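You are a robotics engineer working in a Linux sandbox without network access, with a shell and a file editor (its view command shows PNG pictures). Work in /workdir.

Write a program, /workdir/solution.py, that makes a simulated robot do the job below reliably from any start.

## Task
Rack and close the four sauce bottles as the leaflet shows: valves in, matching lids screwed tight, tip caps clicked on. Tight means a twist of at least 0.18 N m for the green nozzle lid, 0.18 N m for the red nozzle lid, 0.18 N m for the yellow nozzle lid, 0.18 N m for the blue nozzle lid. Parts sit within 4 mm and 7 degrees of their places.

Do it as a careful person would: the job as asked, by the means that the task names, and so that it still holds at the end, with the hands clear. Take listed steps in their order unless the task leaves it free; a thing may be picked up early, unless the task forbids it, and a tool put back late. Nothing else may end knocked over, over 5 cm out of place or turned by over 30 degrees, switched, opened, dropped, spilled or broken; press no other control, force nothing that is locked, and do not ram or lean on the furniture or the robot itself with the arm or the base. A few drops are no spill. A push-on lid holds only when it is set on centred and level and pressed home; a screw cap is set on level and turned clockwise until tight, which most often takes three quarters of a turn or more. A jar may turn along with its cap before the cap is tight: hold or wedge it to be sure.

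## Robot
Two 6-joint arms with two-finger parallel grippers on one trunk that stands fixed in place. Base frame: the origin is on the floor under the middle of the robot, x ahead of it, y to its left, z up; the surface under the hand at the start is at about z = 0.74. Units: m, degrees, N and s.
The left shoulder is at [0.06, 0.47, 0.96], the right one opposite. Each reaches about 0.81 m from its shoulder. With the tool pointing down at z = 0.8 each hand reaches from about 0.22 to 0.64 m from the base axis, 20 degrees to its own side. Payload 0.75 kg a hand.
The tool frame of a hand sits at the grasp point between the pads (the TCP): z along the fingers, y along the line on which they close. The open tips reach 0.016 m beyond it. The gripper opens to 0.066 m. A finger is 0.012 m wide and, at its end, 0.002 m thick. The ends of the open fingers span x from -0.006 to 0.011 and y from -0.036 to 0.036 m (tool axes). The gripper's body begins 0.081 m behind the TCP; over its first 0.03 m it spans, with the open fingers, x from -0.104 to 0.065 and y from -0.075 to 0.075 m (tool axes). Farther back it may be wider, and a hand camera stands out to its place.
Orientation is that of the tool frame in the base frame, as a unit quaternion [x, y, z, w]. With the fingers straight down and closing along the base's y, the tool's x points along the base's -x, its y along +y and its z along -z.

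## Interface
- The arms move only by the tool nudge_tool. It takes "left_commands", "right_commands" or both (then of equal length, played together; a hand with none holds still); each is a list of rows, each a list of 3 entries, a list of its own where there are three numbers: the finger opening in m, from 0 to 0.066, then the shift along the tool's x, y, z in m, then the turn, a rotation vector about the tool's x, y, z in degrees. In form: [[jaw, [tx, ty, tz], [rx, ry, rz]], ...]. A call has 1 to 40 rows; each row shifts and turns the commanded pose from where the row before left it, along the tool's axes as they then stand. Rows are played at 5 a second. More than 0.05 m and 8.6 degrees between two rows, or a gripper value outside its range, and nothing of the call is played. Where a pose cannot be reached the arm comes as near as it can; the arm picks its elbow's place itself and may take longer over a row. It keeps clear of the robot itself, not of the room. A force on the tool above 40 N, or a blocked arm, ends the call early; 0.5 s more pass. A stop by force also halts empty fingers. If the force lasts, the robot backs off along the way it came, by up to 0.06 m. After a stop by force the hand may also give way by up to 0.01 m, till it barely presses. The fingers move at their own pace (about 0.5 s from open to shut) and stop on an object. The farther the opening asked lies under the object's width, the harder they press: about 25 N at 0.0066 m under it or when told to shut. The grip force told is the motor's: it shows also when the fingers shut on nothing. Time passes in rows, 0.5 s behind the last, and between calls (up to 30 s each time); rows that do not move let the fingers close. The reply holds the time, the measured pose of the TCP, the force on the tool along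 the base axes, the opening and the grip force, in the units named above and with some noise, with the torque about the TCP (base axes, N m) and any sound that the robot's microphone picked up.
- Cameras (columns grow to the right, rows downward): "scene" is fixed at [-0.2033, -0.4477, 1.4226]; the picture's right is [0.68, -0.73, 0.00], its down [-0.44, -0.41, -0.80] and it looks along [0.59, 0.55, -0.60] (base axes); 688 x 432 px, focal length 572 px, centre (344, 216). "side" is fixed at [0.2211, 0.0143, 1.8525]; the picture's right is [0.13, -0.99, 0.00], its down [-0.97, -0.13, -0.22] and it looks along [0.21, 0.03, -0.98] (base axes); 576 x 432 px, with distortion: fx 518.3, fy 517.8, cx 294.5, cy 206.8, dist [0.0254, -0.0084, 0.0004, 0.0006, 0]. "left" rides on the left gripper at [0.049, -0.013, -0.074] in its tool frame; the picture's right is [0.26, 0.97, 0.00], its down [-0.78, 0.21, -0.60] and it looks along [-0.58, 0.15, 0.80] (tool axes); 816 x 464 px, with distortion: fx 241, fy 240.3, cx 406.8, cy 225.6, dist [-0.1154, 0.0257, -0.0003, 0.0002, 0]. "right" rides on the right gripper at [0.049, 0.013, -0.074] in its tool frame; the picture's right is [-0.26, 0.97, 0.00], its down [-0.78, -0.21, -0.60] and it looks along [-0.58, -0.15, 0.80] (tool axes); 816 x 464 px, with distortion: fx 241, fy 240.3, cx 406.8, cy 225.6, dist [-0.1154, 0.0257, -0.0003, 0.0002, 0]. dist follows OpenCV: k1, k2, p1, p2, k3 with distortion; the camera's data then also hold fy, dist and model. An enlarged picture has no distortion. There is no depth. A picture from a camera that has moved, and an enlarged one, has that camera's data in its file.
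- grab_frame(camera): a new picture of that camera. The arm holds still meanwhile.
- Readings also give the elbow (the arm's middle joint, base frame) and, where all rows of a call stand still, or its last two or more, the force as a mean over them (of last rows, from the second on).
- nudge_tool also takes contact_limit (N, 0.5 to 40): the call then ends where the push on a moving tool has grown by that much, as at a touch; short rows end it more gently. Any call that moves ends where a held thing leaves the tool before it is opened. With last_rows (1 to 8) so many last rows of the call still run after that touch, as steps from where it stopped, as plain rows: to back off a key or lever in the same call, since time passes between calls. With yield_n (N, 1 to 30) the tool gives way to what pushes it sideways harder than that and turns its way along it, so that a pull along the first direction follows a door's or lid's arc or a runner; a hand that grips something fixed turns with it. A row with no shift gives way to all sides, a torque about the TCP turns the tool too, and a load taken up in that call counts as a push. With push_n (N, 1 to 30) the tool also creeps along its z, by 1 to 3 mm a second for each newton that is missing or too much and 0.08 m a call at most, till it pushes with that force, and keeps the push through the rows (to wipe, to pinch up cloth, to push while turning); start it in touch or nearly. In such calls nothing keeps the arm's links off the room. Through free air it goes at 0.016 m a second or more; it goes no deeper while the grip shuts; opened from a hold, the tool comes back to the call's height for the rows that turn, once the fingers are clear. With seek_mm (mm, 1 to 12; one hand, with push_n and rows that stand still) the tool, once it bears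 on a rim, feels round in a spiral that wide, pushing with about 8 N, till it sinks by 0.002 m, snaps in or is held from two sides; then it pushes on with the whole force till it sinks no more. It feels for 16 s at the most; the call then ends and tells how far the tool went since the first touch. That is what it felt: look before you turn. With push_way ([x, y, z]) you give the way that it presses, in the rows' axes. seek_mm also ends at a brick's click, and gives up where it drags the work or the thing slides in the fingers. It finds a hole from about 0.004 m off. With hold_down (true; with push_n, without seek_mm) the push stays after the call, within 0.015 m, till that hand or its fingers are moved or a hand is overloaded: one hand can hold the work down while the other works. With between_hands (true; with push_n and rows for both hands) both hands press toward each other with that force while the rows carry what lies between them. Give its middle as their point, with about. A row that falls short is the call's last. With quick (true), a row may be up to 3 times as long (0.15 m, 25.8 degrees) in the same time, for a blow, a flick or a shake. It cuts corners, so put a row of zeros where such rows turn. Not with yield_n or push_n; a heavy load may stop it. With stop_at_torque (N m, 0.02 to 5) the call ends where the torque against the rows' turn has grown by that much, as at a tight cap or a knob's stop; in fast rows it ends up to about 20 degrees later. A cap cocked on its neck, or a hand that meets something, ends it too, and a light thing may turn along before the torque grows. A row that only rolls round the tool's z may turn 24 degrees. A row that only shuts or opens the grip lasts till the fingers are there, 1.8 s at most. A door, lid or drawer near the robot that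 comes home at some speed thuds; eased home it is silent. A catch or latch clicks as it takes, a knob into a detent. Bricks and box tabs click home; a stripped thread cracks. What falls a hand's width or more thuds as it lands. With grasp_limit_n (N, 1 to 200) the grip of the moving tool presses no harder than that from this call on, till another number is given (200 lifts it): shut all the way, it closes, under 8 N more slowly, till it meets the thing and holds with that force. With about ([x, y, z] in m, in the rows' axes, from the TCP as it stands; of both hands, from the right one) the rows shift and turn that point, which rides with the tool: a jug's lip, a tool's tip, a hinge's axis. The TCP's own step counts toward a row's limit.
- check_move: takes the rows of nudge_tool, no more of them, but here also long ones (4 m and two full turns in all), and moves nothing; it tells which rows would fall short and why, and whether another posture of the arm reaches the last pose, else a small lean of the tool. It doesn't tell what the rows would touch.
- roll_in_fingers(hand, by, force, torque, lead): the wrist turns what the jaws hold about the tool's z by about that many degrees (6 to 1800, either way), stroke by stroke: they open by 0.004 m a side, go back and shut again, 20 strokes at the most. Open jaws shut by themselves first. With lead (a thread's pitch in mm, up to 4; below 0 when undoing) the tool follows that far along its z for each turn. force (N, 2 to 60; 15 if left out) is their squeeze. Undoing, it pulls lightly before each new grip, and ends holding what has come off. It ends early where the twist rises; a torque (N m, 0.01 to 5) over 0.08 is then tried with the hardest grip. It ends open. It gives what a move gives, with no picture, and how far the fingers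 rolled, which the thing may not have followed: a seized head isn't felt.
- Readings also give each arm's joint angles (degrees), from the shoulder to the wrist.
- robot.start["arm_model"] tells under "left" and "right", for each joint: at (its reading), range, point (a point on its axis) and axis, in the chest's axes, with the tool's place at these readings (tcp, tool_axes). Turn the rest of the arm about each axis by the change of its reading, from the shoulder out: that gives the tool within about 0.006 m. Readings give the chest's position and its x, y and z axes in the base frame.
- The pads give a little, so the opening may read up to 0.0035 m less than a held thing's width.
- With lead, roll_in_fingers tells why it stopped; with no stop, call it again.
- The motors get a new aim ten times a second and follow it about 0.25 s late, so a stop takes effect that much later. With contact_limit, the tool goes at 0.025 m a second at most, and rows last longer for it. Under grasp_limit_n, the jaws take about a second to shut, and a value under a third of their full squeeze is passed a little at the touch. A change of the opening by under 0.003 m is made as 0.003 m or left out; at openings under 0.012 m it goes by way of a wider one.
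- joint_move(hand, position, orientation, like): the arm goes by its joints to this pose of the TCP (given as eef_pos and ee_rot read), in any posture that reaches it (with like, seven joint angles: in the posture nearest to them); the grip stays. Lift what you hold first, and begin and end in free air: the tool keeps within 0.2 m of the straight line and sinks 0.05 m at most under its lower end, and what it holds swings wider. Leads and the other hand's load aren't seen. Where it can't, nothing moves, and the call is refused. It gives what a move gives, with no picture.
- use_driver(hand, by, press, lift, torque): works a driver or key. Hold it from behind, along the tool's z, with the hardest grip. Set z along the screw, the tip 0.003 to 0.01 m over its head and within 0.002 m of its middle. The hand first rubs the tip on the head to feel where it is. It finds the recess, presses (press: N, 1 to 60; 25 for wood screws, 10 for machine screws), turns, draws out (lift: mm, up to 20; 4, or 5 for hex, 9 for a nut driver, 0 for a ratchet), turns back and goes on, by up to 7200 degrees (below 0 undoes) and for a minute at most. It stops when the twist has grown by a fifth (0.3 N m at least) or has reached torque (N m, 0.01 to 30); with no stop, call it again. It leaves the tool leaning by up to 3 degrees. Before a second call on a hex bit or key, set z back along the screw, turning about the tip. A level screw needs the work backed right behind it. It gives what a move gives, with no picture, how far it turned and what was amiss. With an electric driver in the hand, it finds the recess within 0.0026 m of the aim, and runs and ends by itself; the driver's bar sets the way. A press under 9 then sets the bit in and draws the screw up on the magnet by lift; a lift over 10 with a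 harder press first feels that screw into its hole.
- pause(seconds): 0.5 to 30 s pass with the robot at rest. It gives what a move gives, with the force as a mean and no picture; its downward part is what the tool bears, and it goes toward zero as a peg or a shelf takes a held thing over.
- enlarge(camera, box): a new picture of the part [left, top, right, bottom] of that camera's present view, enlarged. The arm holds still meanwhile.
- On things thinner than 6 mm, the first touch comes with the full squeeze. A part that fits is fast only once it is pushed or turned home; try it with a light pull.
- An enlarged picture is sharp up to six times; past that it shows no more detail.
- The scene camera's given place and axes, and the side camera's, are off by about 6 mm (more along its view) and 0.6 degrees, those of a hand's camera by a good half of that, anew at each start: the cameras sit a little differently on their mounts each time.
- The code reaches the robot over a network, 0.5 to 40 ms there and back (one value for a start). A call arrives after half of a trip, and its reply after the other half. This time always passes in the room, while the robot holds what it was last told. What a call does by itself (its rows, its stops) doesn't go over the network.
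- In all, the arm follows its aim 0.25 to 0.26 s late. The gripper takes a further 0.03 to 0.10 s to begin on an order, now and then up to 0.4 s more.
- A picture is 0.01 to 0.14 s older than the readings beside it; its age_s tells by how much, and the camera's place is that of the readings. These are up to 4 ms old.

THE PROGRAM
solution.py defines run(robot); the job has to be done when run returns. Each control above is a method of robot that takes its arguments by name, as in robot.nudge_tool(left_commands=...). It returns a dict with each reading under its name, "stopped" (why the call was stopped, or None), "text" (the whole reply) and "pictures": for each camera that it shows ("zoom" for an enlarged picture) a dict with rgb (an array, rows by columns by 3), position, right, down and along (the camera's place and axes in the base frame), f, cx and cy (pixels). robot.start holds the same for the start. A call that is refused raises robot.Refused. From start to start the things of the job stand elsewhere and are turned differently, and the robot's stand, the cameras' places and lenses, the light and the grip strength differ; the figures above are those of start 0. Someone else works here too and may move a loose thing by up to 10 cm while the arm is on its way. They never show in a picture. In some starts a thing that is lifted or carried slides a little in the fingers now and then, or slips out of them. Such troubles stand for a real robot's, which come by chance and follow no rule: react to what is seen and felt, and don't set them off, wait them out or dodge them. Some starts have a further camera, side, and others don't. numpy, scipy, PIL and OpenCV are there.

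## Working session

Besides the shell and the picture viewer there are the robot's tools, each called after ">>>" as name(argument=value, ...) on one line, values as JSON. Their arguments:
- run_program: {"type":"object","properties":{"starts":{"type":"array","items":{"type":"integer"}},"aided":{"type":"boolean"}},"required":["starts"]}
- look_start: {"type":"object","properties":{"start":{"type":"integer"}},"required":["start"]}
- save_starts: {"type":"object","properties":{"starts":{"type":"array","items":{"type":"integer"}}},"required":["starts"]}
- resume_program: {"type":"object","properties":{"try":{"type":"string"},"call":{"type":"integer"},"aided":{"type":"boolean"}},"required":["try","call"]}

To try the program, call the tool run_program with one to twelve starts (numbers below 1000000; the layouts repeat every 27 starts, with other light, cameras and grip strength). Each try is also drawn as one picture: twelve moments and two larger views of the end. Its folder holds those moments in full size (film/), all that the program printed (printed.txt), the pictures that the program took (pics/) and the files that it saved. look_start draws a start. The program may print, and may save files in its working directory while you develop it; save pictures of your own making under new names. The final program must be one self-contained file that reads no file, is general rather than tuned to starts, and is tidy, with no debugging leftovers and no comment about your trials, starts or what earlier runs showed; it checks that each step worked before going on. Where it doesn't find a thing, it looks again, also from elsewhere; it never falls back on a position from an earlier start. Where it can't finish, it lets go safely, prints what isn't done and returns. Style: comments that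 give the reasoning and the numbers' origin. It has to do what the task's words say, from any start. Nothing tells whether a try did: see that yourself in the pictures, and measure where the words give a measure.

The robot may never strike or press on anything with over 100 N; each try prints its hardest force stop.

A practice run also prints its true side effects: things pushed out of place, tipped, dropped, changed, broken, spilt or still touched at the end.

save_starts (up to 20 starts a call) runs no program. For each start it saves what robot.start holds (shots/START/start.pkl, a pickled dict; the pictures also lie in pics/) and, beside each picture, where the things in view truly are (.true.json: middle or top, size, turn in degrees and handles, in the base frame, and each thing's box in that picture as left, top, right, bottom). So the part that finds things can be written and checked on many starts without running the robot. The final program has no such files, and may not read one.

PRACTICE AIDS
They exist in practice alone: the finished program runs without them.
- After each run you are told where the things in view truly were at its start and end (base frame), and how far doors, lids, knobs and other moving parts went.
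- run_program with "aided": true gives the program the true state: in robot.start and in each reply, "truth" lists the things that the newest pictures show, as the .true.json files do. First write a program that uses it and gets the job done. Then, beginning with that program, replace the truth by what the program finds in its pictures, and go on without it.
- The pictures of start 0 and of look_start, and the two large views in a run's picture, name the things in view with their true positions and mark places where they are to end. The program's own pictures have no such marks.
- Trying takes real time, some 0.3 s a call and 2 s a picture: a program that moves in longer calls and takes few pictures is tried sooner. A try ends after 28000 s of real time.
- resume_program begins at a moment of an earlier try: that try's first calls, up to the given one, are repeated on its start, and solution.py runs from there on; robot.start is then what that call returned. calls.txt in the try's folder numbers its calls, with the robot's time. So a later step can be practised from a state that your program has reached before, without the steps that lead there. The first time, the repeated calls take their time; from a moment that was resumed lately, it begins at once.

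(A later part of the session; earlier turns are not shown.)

```bash
cd /workdir; cat src/d_arm.py src/e_plan.py
```

```text
# ----------------------------------------------------------------------- arms

HANDS = ("left", "right")
OPEN = 0.066
# Degrees by which each joint's aim must lead it before it slides, backward and forward, and
# what each N m of the arm's weight adds to that; measured by stepping the joints to and fro.
SLACK = np.radians([[-0.17, -0.32, 0, -0.2, -0.05, -0.18], [0.17, 0.1, 0.25, 0.25, 0.3, 0.18]])
SLACK_PER_NM = np.radians([[0, -0.22, -0.28, 0, -0.5, 0], [0, -0.055, -0.1, 0, -0.4, 0]])
# N m per radian by which a joint's motor answers a lead of its aim.
STIFFNESS = np.array([70, 265, 227, 30, 100, 9])
# A joint nearer than this to its goal is left alone: about 0.3 mm at the fingers.
CLOSE_ENOUGH = np.radians([0.04, 0.04, 0.05, 0.1, 0.08, 0.15])


class Trouble(Exception):
    """A step did not work; the text says what was seen."""


class Chain:
    """One arm's kinematics, from the joint axes that the robot tells at the start."""

    def __init__(self, model, chest):
        self.real = [k for k, axis in enumerate(model["axis"]) if any(axis)]
        self.home = np.radians(model["at"])[self.real]
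        self.limits = np.radians(model["range"])[self.real]
        self.axes = unit(np.array(model["axis"], float)[self.real])
        self.points = np.array(model["point"])[self.real] + chest
        self.tool = pose(np.add(model["tcp"], chest), Rotation.from_matrix(np.array(model["tool_axes"]).T).as_matrix())
        self.shoulder = self.points[1]

    def links(self, joints):
        """The tool's pose and each joint's point and axis at these joint angles."""
        moved, points, axes = np.eye(4), [], []
        for point, axis, angle in zip(self.points, self.axes, joints - self.home):
            points.append(moved[:3, :3] @ point + moved[:3, 3])
            axes.append(moved[:3, :3] @ axis)
            axes_turn = turn(axis * angle)
            moved = moved @ pose(point - axes_turn @ point, axes_turn)
        return moved @ self.tool, np.array(points), np.array(axes)

    def jacobian(self, joints):
        tool, points, axes = self.links(joints)
        return tool, np.hstack([np.cross(axes, tool[:3, 3] - points), axes]).T

    def solve(self, goal, joints):
        """Joint angles near the given ones that reach the goal, and the distance left."""
        joints = np.array(joints, float)
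        for _ in range(40):
            tool, slopes = self.jacobian(joints)
            miss = np.r_[goal[:3, 3] - tool[:3, 3], turn_vector(goal[:3, :3] @ tool[:3, :3].T)]
            if np.abs(miss).max() < 1e-5:
                break
            step = np.linalg.solve(slopes.T @ slopes + 1e-5 * np.eye(6), slopes.T @ miss)
            joints = np.clip(joints + step * min(1, 0.4 / np.abs(step).max()), *self.limits.T)
        return joints, np.abs(miss).max()

    def weight(self, joints):
        """Torque of the arm's own weight on each joint, for three masses of about 0.8 kg."""
        tool, points, axes = self.links(joints)
        masses = np.array([(points[1] + points[2]) / 2, (points[2] + points[4]) / 2, (points[4] + tool[:3, 3]) / 2])
        levers = np.cross(masses[None] - points[:, None], -8 * UP)
        return np.einsum("jmk,jk,jm->j", levers, axes, np.arange(6)[:, None] < [2, 3, 6])


def between(a, b, share):
    return pose(a[:3, 3] + share * (b[:3, 3] - a[:3, 3]),
                turn(share * turn_vector(b[:3, :3] @ a[:3, :3].T)) @ a[:3, :3])


def apart(a, b):
    """Metres and degrees between two poses."""
    return np.linalg.norm(b[:3, 3] - a[:3, 3]), np.degrees(np.linalg.norm(turn_vector(b[:3, :3] @ a[:3, :3].T)))


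def eased(rows):
    """Shares of a move that would take so many rows at full speed, starting and ending gently."""
    count = int(np.ceil(rows + 1.5))
    speeds = np.minimum(np.minimum(np.arange(count) + 1, np.arange(count)[::-1] + 0.5) / 2.2, 1)
    while speeds.sum() / speeds.max() < rows:
        speeds = np.insert(speeds, speeds.argmax(), speeds.max())
    return np.cumsum(speeds) / speeds.sum()


def spaced(corners, step=0.035, degrees=7.0):
    """One pose for each row along straight legs through the corners."""
    poses = []
    for a, b in zip(corners, corners[1:]):
        length, angle = apart(a, b)
        poses += [between(a, b, share) for share in eased(max(length / step, angle / degrees))]
    return poses


class Arm:
    """An arm as it truly stands. Its readings are corrected by a fitted error model, and its
    aim leads each joint by the slack that friction leaves."""

    def __init__(self, robot, hand):
        self.robot, self.hand = robot, hand
        self.side = 1 if hand == "left" else -1
        self.chain = Chain(robot.start["arm_model"][hand], np.array(robot.start["chest position"]))
        # Joint offsets, sag of each joint per N m, and shift and turn of the arm's foot.
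        self.error = np.zeros(18)
        self.bias = np.zeros(6)
        self.jaw, self.load, self.heard = OPEN, 0.0, ""
        # The thing in the fingers and its pose in the tool's frame.
        self.held = self.in_hand = None
        self.read(robot.start)
        self.aim = self.joints.copy()
        self.picture = View(robot.start["pictures"][hand])
        self.told_mounts = [inv(self.chain.links(self.joints)[0]) @ self.picture.told]
        self.mount = self.told_mounts[0]

    def read(self, reply):
        told = pose(reply[self.hand + "_eef_pos"], Rotation.from_quat(reply[self.hand + "_ee_rot"]).as_matrix())
        # The pose is told more finely than the joint angles are.
        self.angles = list(reply[self.hand + "_joint angles"])
        self.joints = self.chain.solve(told, np.radians(self.angles)[self.chain.real])[0]
        self.width = reply[self.hand + "_width"]
        self.squeeze = reply[self.hand + "_gripper_force"]
        self.force = np.array(reply.get(self.hand + "_mean force", reply[self.hand + "_contact_force"]))
        self.moment = np.array(reply[self.hand + "_moment"])

    def foot(self, error):
        return pose(self.chain.shoulder) @ twist(error[12:]) @ pose(-self.chain.shoulder)

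    def tool_at(self, joints, error=None, weight=None):
        error = self.error if error is None else error
        weight = self.chain.weight(joints) if weight is None else weight
        return self.foot(error) @ self.chain.links(joints + error[:6] + error[6:12] * weight)[0]

    @property
    def tool(self):
        return self.tool_at(self.joints)

    def joints_for(self, goal, near):
        """The readings at which the tool truly stands at the goal."""
        offsets = self.error[:6] + self.error[6:12] * self.chain.weight(near)
        true, miss = self.chain.solve(inv(self.foot(self.error)) @ goal, near + offsets)
        if miss > 3 * MM:
            raise Trouble(f"the {self.hand} arm cannot reach {goal[:3, 3].round(3)}")
        return true - self.error[:6] - self.error[6:12] * self.chain.weight(true - offsets)

    def aims(self, poses, push=(0, 0, 0), torque=(0, 0, 0)):
        """Joint aims that lead the tool through the poses while it bears its load and
        exerts a force and a torque."""
        self.origin = last = self.joints
        aims = []
        for goal, push in zip(poses, np.broadcast_to(push, (len(poses), 3))):
            joints = self.joints_for(goal, last)
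            slack = SLACK + SLACK_PER_NM * self.chain.weight(joints) + self.bias
            way = np.sign(joints - last) * (np.abs(joints - last) > CLOSE_ENOUGH)
            # A joint that is to stand still is aimed at the middle of its slack.
            last = np.where(way, joints, last)
            wrench = np.r_[np.add(push, self.load * UP), torque]
            aims.append(last + slack.mean(0) + way * (slack[1] - slack[0]) / 2
                        + self.chain.jacobian(joints)[1].T @ wrench / STIFFNESS)
            self.way, self.goal = way, last
        return aims

    def learn(self):
        """After a move through free air, lead the joints that fell short by a little more."""
        moved = (np.abs(self.goal - self.origin) > np.radians(0.15)) & (self.way != 0)
        self.bias = 0.95 * self.bias + 0.2 * moved * np.clip(self.goal - self.joints, -0.01, 0.01)

    def rows(self, aims):
        """Rows of nudge_tool for these joint aims, split where one would be too long."""
        rows = []
        for aim in aims:
            a, b = self.chain.links(self.aim)[0], self.chain.links(aim)[0]
            length, angle = apart(a, b)
            count = int(max(length / 0.0495, angle / 8.5)) + 1
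            for k in range(count):
                step = untwist(inv(between(a, b, k / count)) @ between(a, b, (k + 1) / count))
                rows.append([float(self.jaw), step[:3].tolist(), np.degrees(step[3:]).tolist()])
            self.aim = aim
        return rows

    def anchor(self):
        """Tell the arm its aim outright: at the start and after a stop it is not known."""
        slack = SLACK + SLACK_PER_NM * self.chain.weight(self.joints)
        self.aim = self.joints + slack.mean(0) + self.chain.jacobian(self.joints)[1][2] * self.load / STIFFNESS
        goal = self.chain.links(self.aim)[0]
        self.read(self.robot.joint_move(hand=self.hand, position=goal[:3, 3].tolist(), like=self.angles,
                                        orientation=Rotation.from_matrix(goal[:3, :3]).as_quat().tolist()))

    def move(self, *corners, step=0.04, degrees=7.5):
        """Go through free air along straight legs."""
        play({self: self.aims(spaced([self.tool, *corners], step, degrees))})
        self.learn()

    def settle(self, goal, point=(0, 0, 0), across=0.7 * MM, upright=1.2 * MM):
        """Go to a near goal and correct until the point (tool axes) stands there."""
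        for _ in range(5):
            miss = carry(self.tool, point) - carry(goal, point)
            if np.hypot(*miss[:2]) < across and abs(miss[2]) < upright and apart(self.tool, goal)[1] < 1:
                break
            self.move(goal, step=0.015)

    def grip(self, jaw, **options):
        self.jaw = jaw
        play({self: []}, **options)

    def view(self, box=None):
        """A picture of the hand's camera, or of a box in it, placed by the arm's true pose."""
        if box is None:
            picture = self.robot.grab_frame(camera=self.hand)["pictures"][self.hand]
        else:
            picture = self.robot.enlarge(camera=self.hand, box=box)["pictures"]["zoom"]
        view = View(picture, gains=self.picture.gains)
        # The camera's told place is fresher and finer than the last move's readings.
        self.told_mounts.append(inv(self.chain.links(self.joints)[0]) @ view.told)
        first = self.told_mounts[0]
        usual = first @ twist(np.median([untwist(inv(first) @ m) for m in self.told_mounts], axis=0))
        self.joints = view.joints = self.chain.solve(view.told @ inv(usual), self.joints)[0]
        view.arm, view.width = self, self.width
        self.place_view(view)
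        return view

    def place_view(self, view):
        tool = self.tool_at(view.joints)
        view.eye = tool @ self.mount
        view.blockers = [(block, tool @ pose((0, side * view.width / 2, 0))) for side, block in FINGERS]

    def zoom(self, points):
        """An enlarged picture that holds these points with some room around them."""
        self.picture.eye = self.tool @ self.mount
        uv = np.clip(self.picture.project(points), 0, self.picture.size)
        size = self.picture.size
        # Past six times an enlarged picture shows no more detail.
        half = size / 2 * min(1, max(1 / 6, ((np.ptp(uv, axis=0) + 16) / size).max()))
        middle = np.clip((uv.min(0) + uv.max(0)) / 2, half, size - half)
        return self.view([int(v) for v in np.r_[middle - half, middle + half]])


def play(aims, still=1, **options):
    """Play joint aims on one arm or on both together. Each moving row shakes the arm a
    little, so still rows follow."""
    rows = {arm: arm.rows(path) for arm, path in aims.items()}
    count = max(len(r) for r in rows.values()) + still
    for arm, own in rows.items():
        own += [[float(arm.jaw), [0, 0, 0], [0, 0, 0]]] * (count - len(own))
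    robot = next(iter(aims)).robot
    for first in range(0, count, 40):
        reply = robot.nudge_tool(**{arm.hand + "_commands": own[first:first + 40] for arm, own in rows.items()},
                                 **options)
        for arm in aims:
            arm.read(reply)
            arm.heard += reply["text"]
        if reply["stopped"]:
            for arm in aims:
                arm.anchor()
            raise Trouble(f"a move was stopped: {reply['stopped']}")


# ------------------------------------------------------------------- planning

# The room that the arms keep on their ways where they can: calibration leaves about 2 mm, and
# the soft joints stray by up to 10 mm in a fast move.
MARGIN = 0.016
# Upper arm, forearm, and wrist to TCP, from the arm's model.
UPPER_ARM, FOREARM, HAND = 0.3059, 0.3, 0.1997
# Balls (x, y, z, radius in mm, tool axes) that cover a shut finger and the gripper's body,
# after pictures of one hand taken from the side.
FINGER_BALLS = np.array([(1.5, 1.3, 14, 2.3), (6.5, 1.3, 14, 2.3), (-1, 3.5, 7, 3.5), (8, 3.5, 7, 3.5),
                         (-3, 6, -2, 5), (8, 6, -2, 5), (-6, 9, -13, 7), (9, 9, -13, 7),
                         (-10, 12, -27, 10), (9, 12, -27, 10), (-16, 17, -45, 14), (13, 17, -45, 14),
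                         (-16, 18, -65, 15), (13, 18, -65, 15)]) * MM
BODY_BALLS = np.array([(x, y, -95, 17) for x in (-30, 14) for y in (-62, -31, 0, 31, 62)]
                      + [(54, 14, -91, 18), (54, -14, -91, 18), (-62, 0, -122, 30), (-95, 0, -125, 34),
                         (-116, 0, -125, 30), (0, 0, -135, 42), (0, 0, -185, 42)]) * MM


def box(x0, x1, y0, y1, top):
    return Block([(x / MM, y / MM, z / MM) for x in (x0, x1) for y in (y0, y1) for z in (0.3, top)]), pose()


# The table, and the plank that carries the arms, as the fixed cameras show them.
FURNITURE = [box(-1, 2, -2, 2, TABLE), box(-1, 0.17, -2, 2, 0.835)]


def posture(arm, tools):
    """For many tool poses: elbow, wrist, and the metres to spare before the arm no longer takes
    them with ease. The wrist stays bent, since near straight its two rolls would have to spin."""
    shoulder, z = arm.chain.shoulder, tools[:, :3, 2]
    wrist = tools[:, :3, 3] - HAND * z
    span = wrist - shoulder
    length = np.linalg.norm(span, axis=1)
    outward = unit(span * [1, 1, 0])
    rise = np.arcsin(span[:, 2] / length) + np.arccos(np.clip(
        (UPPER_ARM ** 2 + length ** 2 - FOREARM ** 2) / (2 * UPPER_ARM * length), -1, 1))
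    elbow = shoulder + UPPER_ARM * (np.cos(rise)[:, None] * outward + np.sin(rise)[:, None] * UP)
    forearm = unit(wrist - elbow)
    hinge = unit(np.cross(forearm, z))
    cosines = [(forearm * z).sum(1), (hinge * np.cross(UP, outward)).sum(1), (hinge * tools[:, :3, 1]).sum(1)]
    bend, arm_roll, hand_roll = np.degrees(np.arccos(np.clip(cosines, -1, 1)))
    # The arm is straight at 0.606 m. A degree of the wrist's counts as a millimetre.
    spare = [0.602 - length, length - 0.24, np.hypot(span[:, 0], span[:, 1]) - 0.11,
             (bend - 18) * MM, (122 - bend) * MM, (105 - arm_roll) * MM, (165 - hand_roll) * MM]
    return elbow, wrist, np.min(spare, axis=0)


def arm_balls(arm, tools, jaw, held=None):
    """Middles (pose, ball, axis) and radii of the balls that cover an arm and what it holds."""
    own = [(FINGER_BALLS + [0, jaw / 2, 0, 0]) * [1, side, 1, 1] for side in (1, -1)] + [BODY_BALLS]
    if held is not None:
        thing, in_hand = held
        own.append(np.c_[carry(in_hand, thing.shape.corners), np.full(len(thing.shape.corners), 2 * MM)])
    own = np.vstack(own)
    middles = own[:, :3] @ tools[:, :3, :3].transpose(0, 2, 1) + tools[:, None, :3, 3]
    elbow, wrist, _ = posture(arm, tools)
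    shares = np.linspace(0, 1, 6)[:, None]
    forearm = wrist[:, None] + shares * (elbow - wrist)[:, None]
    return np.concatenate([middles, forearm], axis=1), np.r_[own[:, 3], np.full(len(shares), 0.04)]


def clearance(arm, tools, jaw, obstacles, held=None, other=None, spare=0.0):
    """For each tool pose, the least gap (up to 0.04 m) between the arm with what it holds and
    the obstacles or the other arm; -1 where the arm does not take the pose with ease."""
    tools = np.reshape(tools, (-1, 4, 4))
    easy = posture(arm, inv(arm.foot(arm.error)) @ tools)[2] > spare
    gaps = np.full(len(tools), -1.0)
    if not easy.any():
        return gaps
    middles, radii = arm_balls(arm, tools[easy], jaw, held)
    points, radii = middles.reshape(-1, 3), np.tile(radii, len(middles))
    least = np.full(len(points), 0.04)
    for shape, at in obstacles:
        corners = carry(at, shape.corners)
        near = np.flatnonzero(points[:, 2] - radii < corners[:, 2].max() + 0.04)
        near = near[np.maximum(corners.min(0) - points[near], points[near] - corners.max(0)).max(1) < radii[near] + 0.04]
        if len(near):
            least[near] = np.minimum(least[near], shape.distance(carry(inv(at), points[near])) - radii[near])
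    if other is not None:
        theirs, sizes = arm_balls(other, other.tool[None], other.jaw)
        near = np.flatnonzero((np.abs(points - theirs[0].mean(0)) < np.ptp(theirs[0], axis=0) + 0.15).all(1))
        if len(near):
            # The robot keeps some room between its arms by itself, so leave it 0.02 m more.
            least[near] = np.minimum(least[near], (cdist(points[near], theirs[0]) - sizes).min(1) - radii[near] - 0.02)
    gaps[easy] = least.reshape(len(middles), -1).min(1)
    return gaps


def blend(a, b, shares):
    """The poses at these shares of the straight leg from a to b."""
    poses = np.tile(np.eye(4), (len(shares), 1, 1))
    poses[:, :3, 3] = a[:3, 3] + np.outer(shares, b[:3, 3] - a[:3, 3])
    poses[:, :3, :3] = Rotation.from_rotvec(np.outer(shares, turn_vector(b[:3, :3] @ a[:3, :3].T))).as_matrix() @ a[:3, :3]
    return poses


def along(a, b):
    """Poses about 0.01 m apart on the leg from a to b; the hand's body is 0.15 m from its TCP."""
    length, angle = apart(a, b)
    return blend(a, b, np.linspace(0, 1, int((length + 0.15 * np.radians(angle)) / 0.01) + 2))


def route(start, goal, gaps, low):
    """Corners of a short path with room to spare by gaps(poses), or None. With low it
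    keeps near the table, so that a thing which slips does not fall far."""
    ends = np.array([start, goal])
    end_gaps = gaps(ends)
    if end_gaps[1] < 0:
        return None

    def leg_gap(a, b):
        # An arm may leave from wherever it stands.
        poses = along(a, b)
        return np.where(np.linalg.norm(poses[:, :3, 3] - start[:3, 3], axis=1) < 0.006, 1, gaps(poses)).min()

    if leg_gap(start, goal) > min(MARGIN, np.abs(end_gaps).min() - 2 * MM) and (not low or apart(start, goal)[0] < 0.12):
        return [goal]
    # A lattice through the goal, and a column over the start; the tool turns as it gets on.
    cell = np.array([0.025, 0.025, 0.02])
    first = np.floor((ends[:, :3, 3].min(0) - (0.13, 0.1, 0) - goal[:3, 3]) / cell)
    last = np.ceil((ends[:, :3, 3].max(0) + (0.1, 0.1, 0.15) - goal[:3, 3]) / cell)
    steps = np.array([s for s in itertools.product(*map(np.arange, first, last + 1)) if any(s)])
    places = np.vstack([ends[:, :3, 3], start[:3, 3] + np.outer(np.arange(1, 8) * cell[2], UP), goal[:3, 3] + steps * cell])
    from_ends = cdist(places * [1, 1, 0.3], ends[:, :3, 3] * [1, 1, 0.3]) + 1e-9
    nodes = blend(start, goal, from_ends[:, 0] / from_ends.sum(1))
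    nodes[:, :3, 3] = places
    room = np.r_[np.abs(end_gaps).clip(3 * MM, 0.04), gaps(nodes[2:])]
    nodes, room = nodes[room >= 3 * MM], room[room >= 3 * MM]
    places = nodes[:, :3, 3]
    toll = 1 + (np.maximum(MARGIN + 4 * MM - room, 0) / 0.005) ** 2 + low * 15 * (places[:, 2] - places[:, 2].min())
    pairs = KDTree(places).query_pairs(0.043, output_type="ndarray")
    costs = np.linalg.norm(places[pairs[:, 0]] - places[pairs[:, 1]], axis=1) * toll[pairs].sum(1)
    for _ in range(12):
        graph = csr_matrix((costs, pairs.T), shape=(len(nodes),) * 2)
        before = dijkstra(graph, directed=False, indices=1, return_predecessors=True)[1]
        if before[0] < 0:
            return None
        path = [0]
        while path[-1] != 1:
            path.append(before[path[-1]])
        # Straighten it: from each corner go to the farthest node that loses no room and no lowness.
        corners = [0]
        while corners[-1] < len(path) - 1:
            i = corners[-1]
            for j in range(len(path) - 1, i, -1):
                part = path[i:j + 1]
                rise = np.linspace(*places[[path[i], path[j]], 2], len(part)) - places[part, 2]
                needed = max(min(MARGIN, room[part].min() - 2 * MM), 1 * MM) if j > i + 1 else 1 * MM
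                if (not low or rise.max() < 0.025) and leg_gap(nodes[path[i]], nodes[path[j]]) >= needed:
                    corners.append(j)
                    break
            else:
                costs[(pairs == sorted(path[i:i + 2])).all(1)] = np.inf
                break
        else:
            return [nodes[path[k]] for k in corners[1:]]
    return None
```

```bash
cd /workdir; cat src/f_scene.py src/g_job.py src/h_work.py
```

```text
# ------------------------------------------------------ finding and calibrating

# How far an arm's errors may go: joint offsets, sag per N m, shift and turn of its foot.
ARM_SPREAD = np.r_[np.radians([1, 1.5, 1.5, 3, 3, 3, 0.01, 0.2, 0.3, 0.7, 1, 0.01]), [6 * MM] * 3, np.radians([0.5] * 3)]
# What that error model leaves unexplained of a camera's place and aim.
EYE_SPREAD = np.r_[[0.5 * MM] * 3, np.radians([0.1] * 3)]
# Hue and saturation of the sauces through the bottles' walls: mint, red wine jus, mustard, aioli.
SAUCES = np.array([(92, 0.44), (2, 0.42), (40, 0.72), (40, 0.18)])
# Points of the table that are mostly bare, for the grey balance.
BARE = np.array([(x, y, TABLE) for x in np.arange(0.25, 0.65, 0.015) for y in np.arange(-0.3, 0.4, 0.015)])


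def lever(point, pivot):
    """How a shift and turn of the pivot shifts and turns the point."""
    out = np.eye(6)
    out[:3, 3:] = np.cross(np.eye(3), point - pivot).T
    return out


def spread_of(thing, across, upward, degrees):
    """How far a thing may be off along and about its own axes; a round one shows no yaw."""
    tilt = np.radians(degrees)
    return np.array([across, across, upward, tilt, tilt, 1e-4 if thing.round else tilt])


def racks_by_labels(view):
    """Poses of the rack at which at least three of its four labels are seen in their row."""
    spots = [blobs(view, colour, 12) for colour in COLOURS]
    spots = [view.at_height(s[:, :2], TABLE + BASE.height) if len(s) else np.full((1, 3), 9.0) for s in spots]
    found = []
    for i, j in itertools.combinations(range(4), 2):
        for a, b in itertools.product(spots[i], spots[j]):
            way = (a - b) / (SLOTS[i] - SLOTS[j])
            scale = np.linalg.norm(way)
            if 0.75 < scale < 1.35 and way[1] > 0.9 * scale:
                row = a + np.outer(SLOTS - SLOTS[i], way)
                misses = np.array([np.linalg.norm(s - p, axis=1).min() for s, p in zip(spots, row)])
                if (misses < 0.012).sum() >= 3:
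                    # A row that seems too long is nearer to the camera than the table was thought to be.
                    middle = view.eye[:3, 3] + (row.mean(0) - view.eye[:3, 3]) / scale
                    frame = level(*middle, np.arctan2(-way[0], way[1])) @ pose((-BASE.prints[0, :2].mean(), 0, -BASE.height))
                    found.append((np.minimum(misses, 0.012).sum(), frame))
    return [frame for _, frame in sorted(found, key=lambda entry: entry[0])]


def fit_thing(view, thing, blockers, reach, spread, frame=None):
    """Search for a thing within reach of its believed pose, then fit it to the edges."""
    frame = thing.frame if frame is None else frame
    colour = None if thing.kind == "bottle" else thing.colour
    found = search(view, frame, thing.bodies, blockers, reach, reach, colour) if reach else frame
    fit = refine(view, found, thing.bodies, spread, blockers, reach=8, prior=frame)
    return refine(view, fit.frame, thing.bodies, spread, blockers, reach=3, prior=frame)


def evidence(views, thing, blockers):
    """The share of a thing's edges that the three views which see it best do show."""
    counts = [len(visible_edges(view, thing.frame, thing.bodies, blockers, 3)[0]) for view in views]
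    fits = [fit_thing(views[k], thing, blockers, 3 * MM, spread_of(thing, 2 * MM, 2 * MM, 0.5)) for k in np.argsort(counts)[-3:]]
    return float(np.mean([fit.share for fit in fits if fit.count] or [0]))


def fit_mount(arm, views):
    """Where the camera sits on the hand, from the open fingers' outline. In the mean of
    several pictures the fingers stay sharp and all behind them is blurred."""
    view = copy.copy(views[0])
    view.smooth = np.mean([v.smooth for v in views], axis=0)
    view.eye, view.blockers = arm.told_mounts[0], []
    bodies, spread = BODIES["fingers"], [4 * MM] * 3 + [0.003] * 3
    found = search(view, pose(), bodies, (), 0.008, 0.014)
    fit = refine(view, refine(view, found, bodies, spread).frame, bodies, spread, reach=3, prior=found)
    if fit.share < 0.6:
        raise Trouble(f"the {arm.hand} camera does not show its fingers plainly")
    arm.mount = inv(fit.frame) @ view.eye


def adjust(arms, sightings):
    """Fit the arms' errors and the upright things' places and yaws to all sightings,
    each a view, a thing, and its fit in that camera's frame."""
    things = list(dict.fromkeys(sighting[1] for sighting in sightings))
    views = list(dict.fromkeys(sighting[0] for sighting in sightings))
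    first = 18 * len(arms)
    stiffness = np.r_[np.tile(ARM_SPREAD ** -2.0, len(arms)), np.full(3 * len(things), 1.0)]
    for doubt in (1e4, 100, 20, 12, 12):
        normal = np.diag(stiffness)
        force = -stiffness * np.r_[np.ravel([arm.error for arm in arms]), np.zeros(3 * len(things))]
        by_view = {}
        for view in views:
            arm = view.arm
            arm.place_view(view)
            _, points, hinges = arm.chain.links(view.joints + arm.error[:6])
            joints = np.hstack([np.cross(hinges, view.eye[:3, 3] - points), hinges]).T
            by_view[view] = np.hstack(
                [joints, joints * arm.chain.weight(view.joints), lever(view.eye[:3, 3], arm.chain.shoulder)])
        for view, thing, fit in sightings:
            at = view.eye @ fit.frame
            axes, eye = np.kron(np.eye(2), at[:3, :3]), lever(at[:3, 3], view.eye[:3, 3])
            information = axes @ fit.information @ axes.T
            soften = np.linalg.inv(np.eye(6) + information @ (eye * EYE_SPREAD ** 2) @ eye.T)
            step = np.r_[thing.place - at[:3, 3], turn_vector(thing.frame[:3, :3] @ at[:3, :3].T)]
            step[5] *= not thing.round
            information, pull = soften @ information, soften @ (axes @ fit.pull - information @ step)
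            # A sighting that disagrees with the rest counts for less.
            trust = 1 / (1 + pull @ np.linalg.solve(information + np.diag(np.repeat([1e4, 100], 3)), pull) / doubt)
            slopes = np.zeros((6, len(force)))
            own, its = 18 * arms.index(view.arm), first + 3 * things.index(thing)
            slopes[:, own:own + 18] = -eye @ by_view[view]
            slopes[[0, 1, 5], [its, its + 1, its + 2]] = 1, 1, not thing.round
            normal += trust * slopes.T @ information @ slopes
            force += trust * slopes.T @ pull
        step = np.linalg.solve(normal, force)
        for arm, change in zip(arms, step[:first].reshape(-1, 18)):
            arm.error = arm.error + change
        for thing, (x, y, yaw) in zip(things, step[first:].reshape(-1, 3)):
            thing.frame = pose(thing.place + (x, y, 0), turn(UP * yaw) @ thing.frame[:3, :3])
    for view in views:
        view.arm.place_view(view)


class Chart:
    """A grid over the table on which several views vote for where a thing stands."""

    def __init__(self, views, middle, half, cell=2.5 * MM):
        self.views, self.cell = views, cell
        self.xs, self.ys = (np.arange(m - h, m + h, cell) for m, h in zip(middle, half))

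    def layer(self, view, height, blockers):
        """The grid's pixels at that height over the table, and a weight for each: none where
        it is hidden, most where it is seen from near and from above."""
        points = np.stack(np.meshgrid(self.xs, self.ys, [TABLE + height], indexing="ij"), -1).reshape(-1, 3)
        uv = view.project(points)
        coarse = np.stack(np.meshgrid(*(np.arange(2.5, n, 6) for n in view.size)), -1)
        free = in_sight(view, view.at_height(coarse, TABLE + max(height - 0.01, 0)), view.blockers + blockers, 2 * MM)
        free = view.sample(free.reshape(coarse.shape[:2]).astype(np.float32), (uv.reshape(len(self.xs), -1, 2) - 2.5) / 6)
        weight = (view.eye[2, 3] - TABLE - height) ** 2 / ((points - view.eye[:3, 3]) ** 2).sum(1) ** 2 * view.inside(uv)
        return uv.reshape(len(self.xs), -1, 2), (weight.reshape(free.shape) * (free > 0.9)).astype(np.float32)

    def band(self, inner, outer):
        """A kernel over the ring between two radii, and each of its cells' offsets."""
        offsets = np.mgrid[[slice(-int(outer / self.cell) - 1, int(outer / self.cell) + 2)] * 2] * self.cell
        radius = np.hypot(*offsets)
        kernel = np.clip(np.minimum(radius - inner, outer - radius) / self.cell + 0.5, 0, 1)
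        return (kernel / kernel.sum()).astype(np.float32), offsets / (radius + 1e-9)

    def rings(self, height, radius, blockers):
        """How plainly a level circle at that height shows around each cell."""
        kernel, (u, v) = self.band(radius - 2.5 * MM, radius + 2.5 * MM)
        votes = weights = 0
        for view in self.views:
            uv, weight = self.layer(view, height, blockers)
            yy, xy, xx = edge_tensor(view.sample(view.smooth, uv))
            # An edge counts by the cosine of twice its angle with the circle, so clutter cancels.
            scale = weight / (xx + yy + 0.5)
            votes += (cv2.filter2D((xx - yy) * scale, -1, kernel * (u * u - v * v))
                      + cv2.filter2D(2 * xy * scale, -1, kernel * 2 * u * v))
            weights += cv2.filter2D(weight, -1, kernel)
        return votes / (weights + 3)

    def discs(self, colours, radius, blockers):
        """For each colour, how well a low part of that radius and colour, with none
        of that colour around it, explains the pictures at each cell."""
        layers = [(view, *self.layer(view, 9 * MM, blockers)) for view in self.views]
        inside, around = self.band(-1, 0.75 * radius)[0], self.band(radius + 6 * MM, radius + 13 * MM)[0]
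        weights = sum(weight for _, _, weight in layers)
        scores = {}
        for colour in colours:
            votes = sum(view.sample(view.mask(colour), uv) * weight for view, uv, weight in layers)
            share = [cv2.filter2D(votes, -1, k) / (cv2.filter2D(weights, -1, k) + 1.5) for k in (inside, around)]
            scores[colour] = share[0] - 1.5 * share[1]
        return scores

    def peaks(self, score, count, apart_by):
        """The highest peaks: score and place."""
        score, found = score.copy(), []
        for _ in range(count):
            i, j = np.unravel_index(score.argmax(), score.shape)
            found.append((float(score[i, j]), np.array([self.xs[i], self.ys[j], TABLE])))
            score[np.hypot(self.xs[:, None] - self.xs[i], self.ys - self.ys[j]) < apart_by] = -1
        return found


def find_plate(chart, blockers):
    """Score and pose of the best row of four rings the size of the plate's holes."""
    rings = chart.rings(PLATE.height, PLATE.holes[0, 2], blockers)
    best = []
    for yaw in np.radians(np.arange(-30, 31, 1.5)):
        shifts = np.outer(SLOTS / chart.cell, [np.cos(yaw), -np.sin(yaw)])
        row = np.mean([cv2.warpAffine(rings, np.c_[np.eye(2), shift], rings.shape[::-1]) for shift in shifts], axis=0)
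        score, place = chart.peaks(row, 1, 0)[0]
        best.append((score, level(*place, yaw)))
    return max(best, key=lambda entry: entry[0])


def find_leaflet(views, rack):
    """The pose behind the rack at which the card's outline is brighter inside than outside."""
    outline = join([line_edges(a, b, 0.04) for a, b in LEAFLET.lines])[0]
    middle = np.mean(CARD, axis=0) * MM
    best = np.array([0.15, 0, 0])
    for steps, count, band in (((0.011, 0.013, 0.04), 9, 0.07), ((0.003, 0.003, 0.012), 5, 0.025)):
        grid = best + np.array(list(itertools.product(range(-count, count + 1), repeat=3))) * steps
        points = np.vstack([middle + (outline - middle) * scale for scale in (1 - band, 1 + band)])
        turns = Rotation.from_rotvec(grid[:, 2:] * UP).as_matrix()
        points = carry(rack.frame, (points @ turns.transpose(0, 2, 1) + (grid * [1, 1, 0])[:, None]).reshape(-1, 3))
        total = 0
        for view in views:
            uv = view.project(points)
            # The dilation wipes out the print; the black fingers and all else that is dark tell nothing.
            bright = np.log(cv2.dilate(view.smooth.min(2), np.ones((3, 3))) + 10)
            seen = view.sample(bright, uv.reshape(len(grid), -1, 2))
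            valid = view.inside(uv).reshape(seen.shape) & (seen > np.percentile(bright, 98) - 1.1)
            inner, outer = np.split(seen, 2, axis=1)
            total += (np.clip(inner - outer, -0.2, 0.2) * np.logical_and(*np.split(valid, 2, axis=1))).sum(1)
        best = grid[total.argmax()]
    return rack.frame @ level(best[0], best[1], 0, best[2])


def sauce_misses(views, bottle, blockers):
    """How far the tint of a bottle's body is from that of each sauce."""
    seen = [np.zeros((1, 3))]
    for view in views:
        toward = np.arctan2(*(view.eye[:3, 3] - bottle.place)[1::-1])
        points = np.array([(0.028 * np.cos(toward + a), 0.028 * np.sin(toward + a), z)
                           for a in np.linspace(-0.9, 0.9, 7) for z in np.arange(0.015, 0.085, 0.01)]) + bottle.place
        uv = view.project(points)[in_sight(view, points, view.blockers + blockers, 2 * MM)]
        if len(uv):
            seen.append(view.sample(view.hsv, uv)[:, 0])
    hue, saturation, _ = np.vstack(seen).T
    tint = saturation * np.exp(1j * np.radians(hue))
    return np.abs(np.median(tint.real) + 1j * np.median(tint.imag) - SAUCES[:, 1] * np.exp(1j * np.radians(SAUCES[:, 0])))


# -------------------------------------------------------------------- the job

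# Where each arm looks from: x and y from the rack's middle (y toward its own side), height,
# heading (toward its own side) and tilt. The poses differ in every joint, so that the
# pictures tell the joints' errors apart, and together they cover that half of the table.
LOOKOUTS = [(-0.13, 0.10, 0.99, -20, 12), (-0.17, 0.02, 0.96, -15, 35), (-0.16, 0.15, 0.95, -50, 45),
            (-0.06, 0.18, 0.97, -65, 22), (-0.10, 0.03, 0.96, 15, 20), (-0.24, 0.05, 1.02, -25, 0),
            (-0.22, 0.30, 1.04, 0, 10), (0.0, 0.27, 1.04, -5, 18), (-0.03, 0.40, 1.06, -75, 15)]


class Job:
    def __init__(self, robot):
        self.robot = robot
        self.arms = [Arm(robot, hand) for hand in HANDS]
        self.things, self.views, self.sightings = [], [], []
        self.rack = self.plate = self.leaflet = None

    def other(self, arm):
        return self.arms[1 - self.arms.index(arm)]

    def in_reach(self, arm, goal):
        """The goal, drawn toward the shoulder as far as is needed."""
        inward = unit((arm.chain.shoulder - goal[:3, 3]) * [1, 1, 0])
        poses = np.array([pose(inward * pull) @ goal for pull in np.arange(0, 0.25, 0.01)])
        easy = posture(arm, poses)[2] > 0.012
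        return poses[easy.argmax()] if easy.any() else None

    def home(self, arm):
        """High on the arm's own side, out of the other's way."""
        return pose((0.36, 0.42 * arm.side, 1.09), tool_axes(-10 * arm.side, 10))

    def sight(self, view, thing, reach, frame=None):
        """Note where a view shows a thing that may be off by reach; tells whether it does."""
        self.sightings = [s for s in self.sightings if s[:2] != (view, thing)]
        spread = spread_of(thing, max(reach, 3 * MM), max(reach, 3 * MM), max(reach / 0.003, 1))
        fit = fit_thing(view, thing, bodies_of(self.things, [thing]), reach, spread, frame)
        if fit.share > 0.5 and fit.count > 15:
            fit.frame = inv(view.eye) @ fit.frame
            self.sightings.append((view, thing, fit))
            return True
        return False

    def sight_rack(self, view):
        return any(self.sight(view, self.rack, 0.012, frame) for frame in racks_by_labels(view)[:1])

    def sight_all(self, things, reach):
        """Sight the things in the views that are near enough to them, and fit everything anew."""
        for thing, view in itertools.product(things, self.views):
            if np.linalg.norm(thing.place - view.eye[:3, 3]) < 0.55:
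                self.sight(view, thing, reach)
        adjust(self.arms, self.sightings)
        for view in self.views:
            view.arm.place_view(view)

    def survey(self):
        """Find all parts in the views, the large ones first, since they hide the small ones."""
        self.sight_all([self.rack], 0.008)
        chart = Chart(self.views, (0.5, self.rack.place[1] + 0.02), (0.35, 0.52))
        score, frame = find_plate(chart, self.rack.placed())
        log('plate',score)
        self.plate = Thing("plate", frame)
        self.things.append(self.plate)
        self.sight_all([self.rack, self.plate], 0.005)
        self.leaflet = Thing("leaflet", find_leaflet(self.views, self.rack))
        self.things.append(self.leaflet)
        bottles = []
        for score, place in chart.peaks(chart.rings(BOTTLE.height, 19.5 * MM, self.leaflet.placed()), 8, 0.05):
            bottle = Thing("bottle", level(*place))
            share = evidence(self.views, bottle, bodies_of(self.things))
            log('bottle',round(score,2),round(share,2),place[:2])
            if len(bottles) < 4 and score + share > 0.95:
                bottles.append(bottle)
                self.things.append(bottle)
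        self.sight_all(bottles, 0.004)
        misses = np.array([sauce_misses(self.views, b, bodies_of(self.things, [b])) for b in bottles])
        order = min(itertools.permutations(range(4)), key=lambda order: misses[range(4), order].sum())
        log('colours',misses[range(4), order].round(2))
        for bottle, index in zip(bottles, order):
            bottle.colour = COLOURS[index]
        for kind, colours, count in (("lid", COLOURS, 1), ("valve", ["orange"], 4), ("cap", COLOURS, 1)):
            found = []
            for colour, score in chart.discs(colours, BODIES[kind][0][0].radius, bodies_of(self.things)).items():
                peaks = chart.peaks(score, count + 1, 0.03)
                log(kind,colour,[(round(p[0],2),round(evidence(self.views,Thing(kind,level(*p[1]),colour),bodies_of(self.things)),2)) for p in peaks])
                found += [Thing(kind, level(*place), colour) for _, place in peaks[:count]]
            self.things += found
            self.sight_all(found, 0)

    def find_rack(self):
        for arm, x, y in itertools.product(self.arms, (0.34, 0.27, 0.41), (0.12, 0.2)):
            arm.move(pose((x, y * arm.side, 1.05), tool_axes(-15 * arm.side, 15)))
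            view = arm.view()
            view.balance(BARE)
            for frame in racks_by_labels(view)[:1]:
                self.rack = Thing("rack", level(*frame[:2, 3]))
                if self.sight_rack(view):
                    self.things.append(self.rack)
                    return
            arm.move(self.home(arm))
        raise Trouble("the rack's base is not to be seen")

    def look_around(self, arm):
        views = []
        for x, y, z, heading, tilt in LOOKOUTS:
            place = (max(self.rack.place[0] + x, 0.27), self.rack.place[1] + y * arm.side, z)
            goal = self.in_reach(arm, pose(place, tool_axes(heading * arm.side, tilt)))
            if goal is None:
                continue
            arm.move(goal)
            views.append(arm.view())
            views[-1].balance(BARE)
            arm.picture.gains = np.median([view.gains for view in views], axis=0)
            if self.sight_rack(views[-1]):
                adjust(self.arms, self.sightings)
        arm.move(self.home(arm))
        fit_mount(arm, views)
        adjust(self.arms, self.sightings)
        self.views += views

    def bodies(self, but=()):
        for arm in self.arms:
            if arm.held and arm.in_hand is not None:
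                arm.held.frame = arm.tool @ arm.in_hand
        return bodies_of(self.things, but)

    def gaps(self, arm, but=(), jaw=None):
        """A function that tells the arm's clearance at poses, leaving out some things."""
        obstacles = self.bodies([arm.held, *but]) + FURNITURE
        held = (arm.held, arm.in_hand) if arm.held else None
        return lambda poses: clearance(arm, poses, arm.jaw if jaw is None else jaw, obstacles, held, self.other(arm))

    def travel(self, arm, goal):
        corners = route(arm.tool, goal, self.gaps(arm), low=arm.held is not None)
        if corners is None:
            raise Trouble(f"the {arm.hand} arm finds no free way to {goal[:3, 3].round(3)}")
        arm.move(*corners)

    def look(self, arm, thing, reach=0.005, points=None, view=None, degrees=0.4):
        """Fit a thing, as this arm sees it now, in an enlarged picture."""
        blockers = self.bodies([thing])
        points = thing.corners() if points is None else points
        view = view or arm.zoom(np.vstack([points + shift for shift in reach * np.r_[np.eye(3), -np.eye(3)]]))
        blockers = self.bodies([thing])
        fit = fit_thing(view, thing, blockers, reach, spread_of(thing, reach, 0.003, degrees))
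        fit.view = view
        log('look',arm.hand,thing.name,round(fit.share,2),fit.count,(untwist(inv(thing.frame)@fit.frame)*np.repeat([1000,57.3],3)).round(1))
        shot(view,thing,fit,blockers)
        return fit


# The point of the pads that holds things, in the tool's frame.
PAD = np.array([4.5, 0, 11]) * MM


def grip_pose(place, heading, tilt):
    axes = tool_axes(heading, tilt)
    return pose(place - axes @ PAD, axes)


def raised(frame, height):
    return pose(UP * height) @ frame
```

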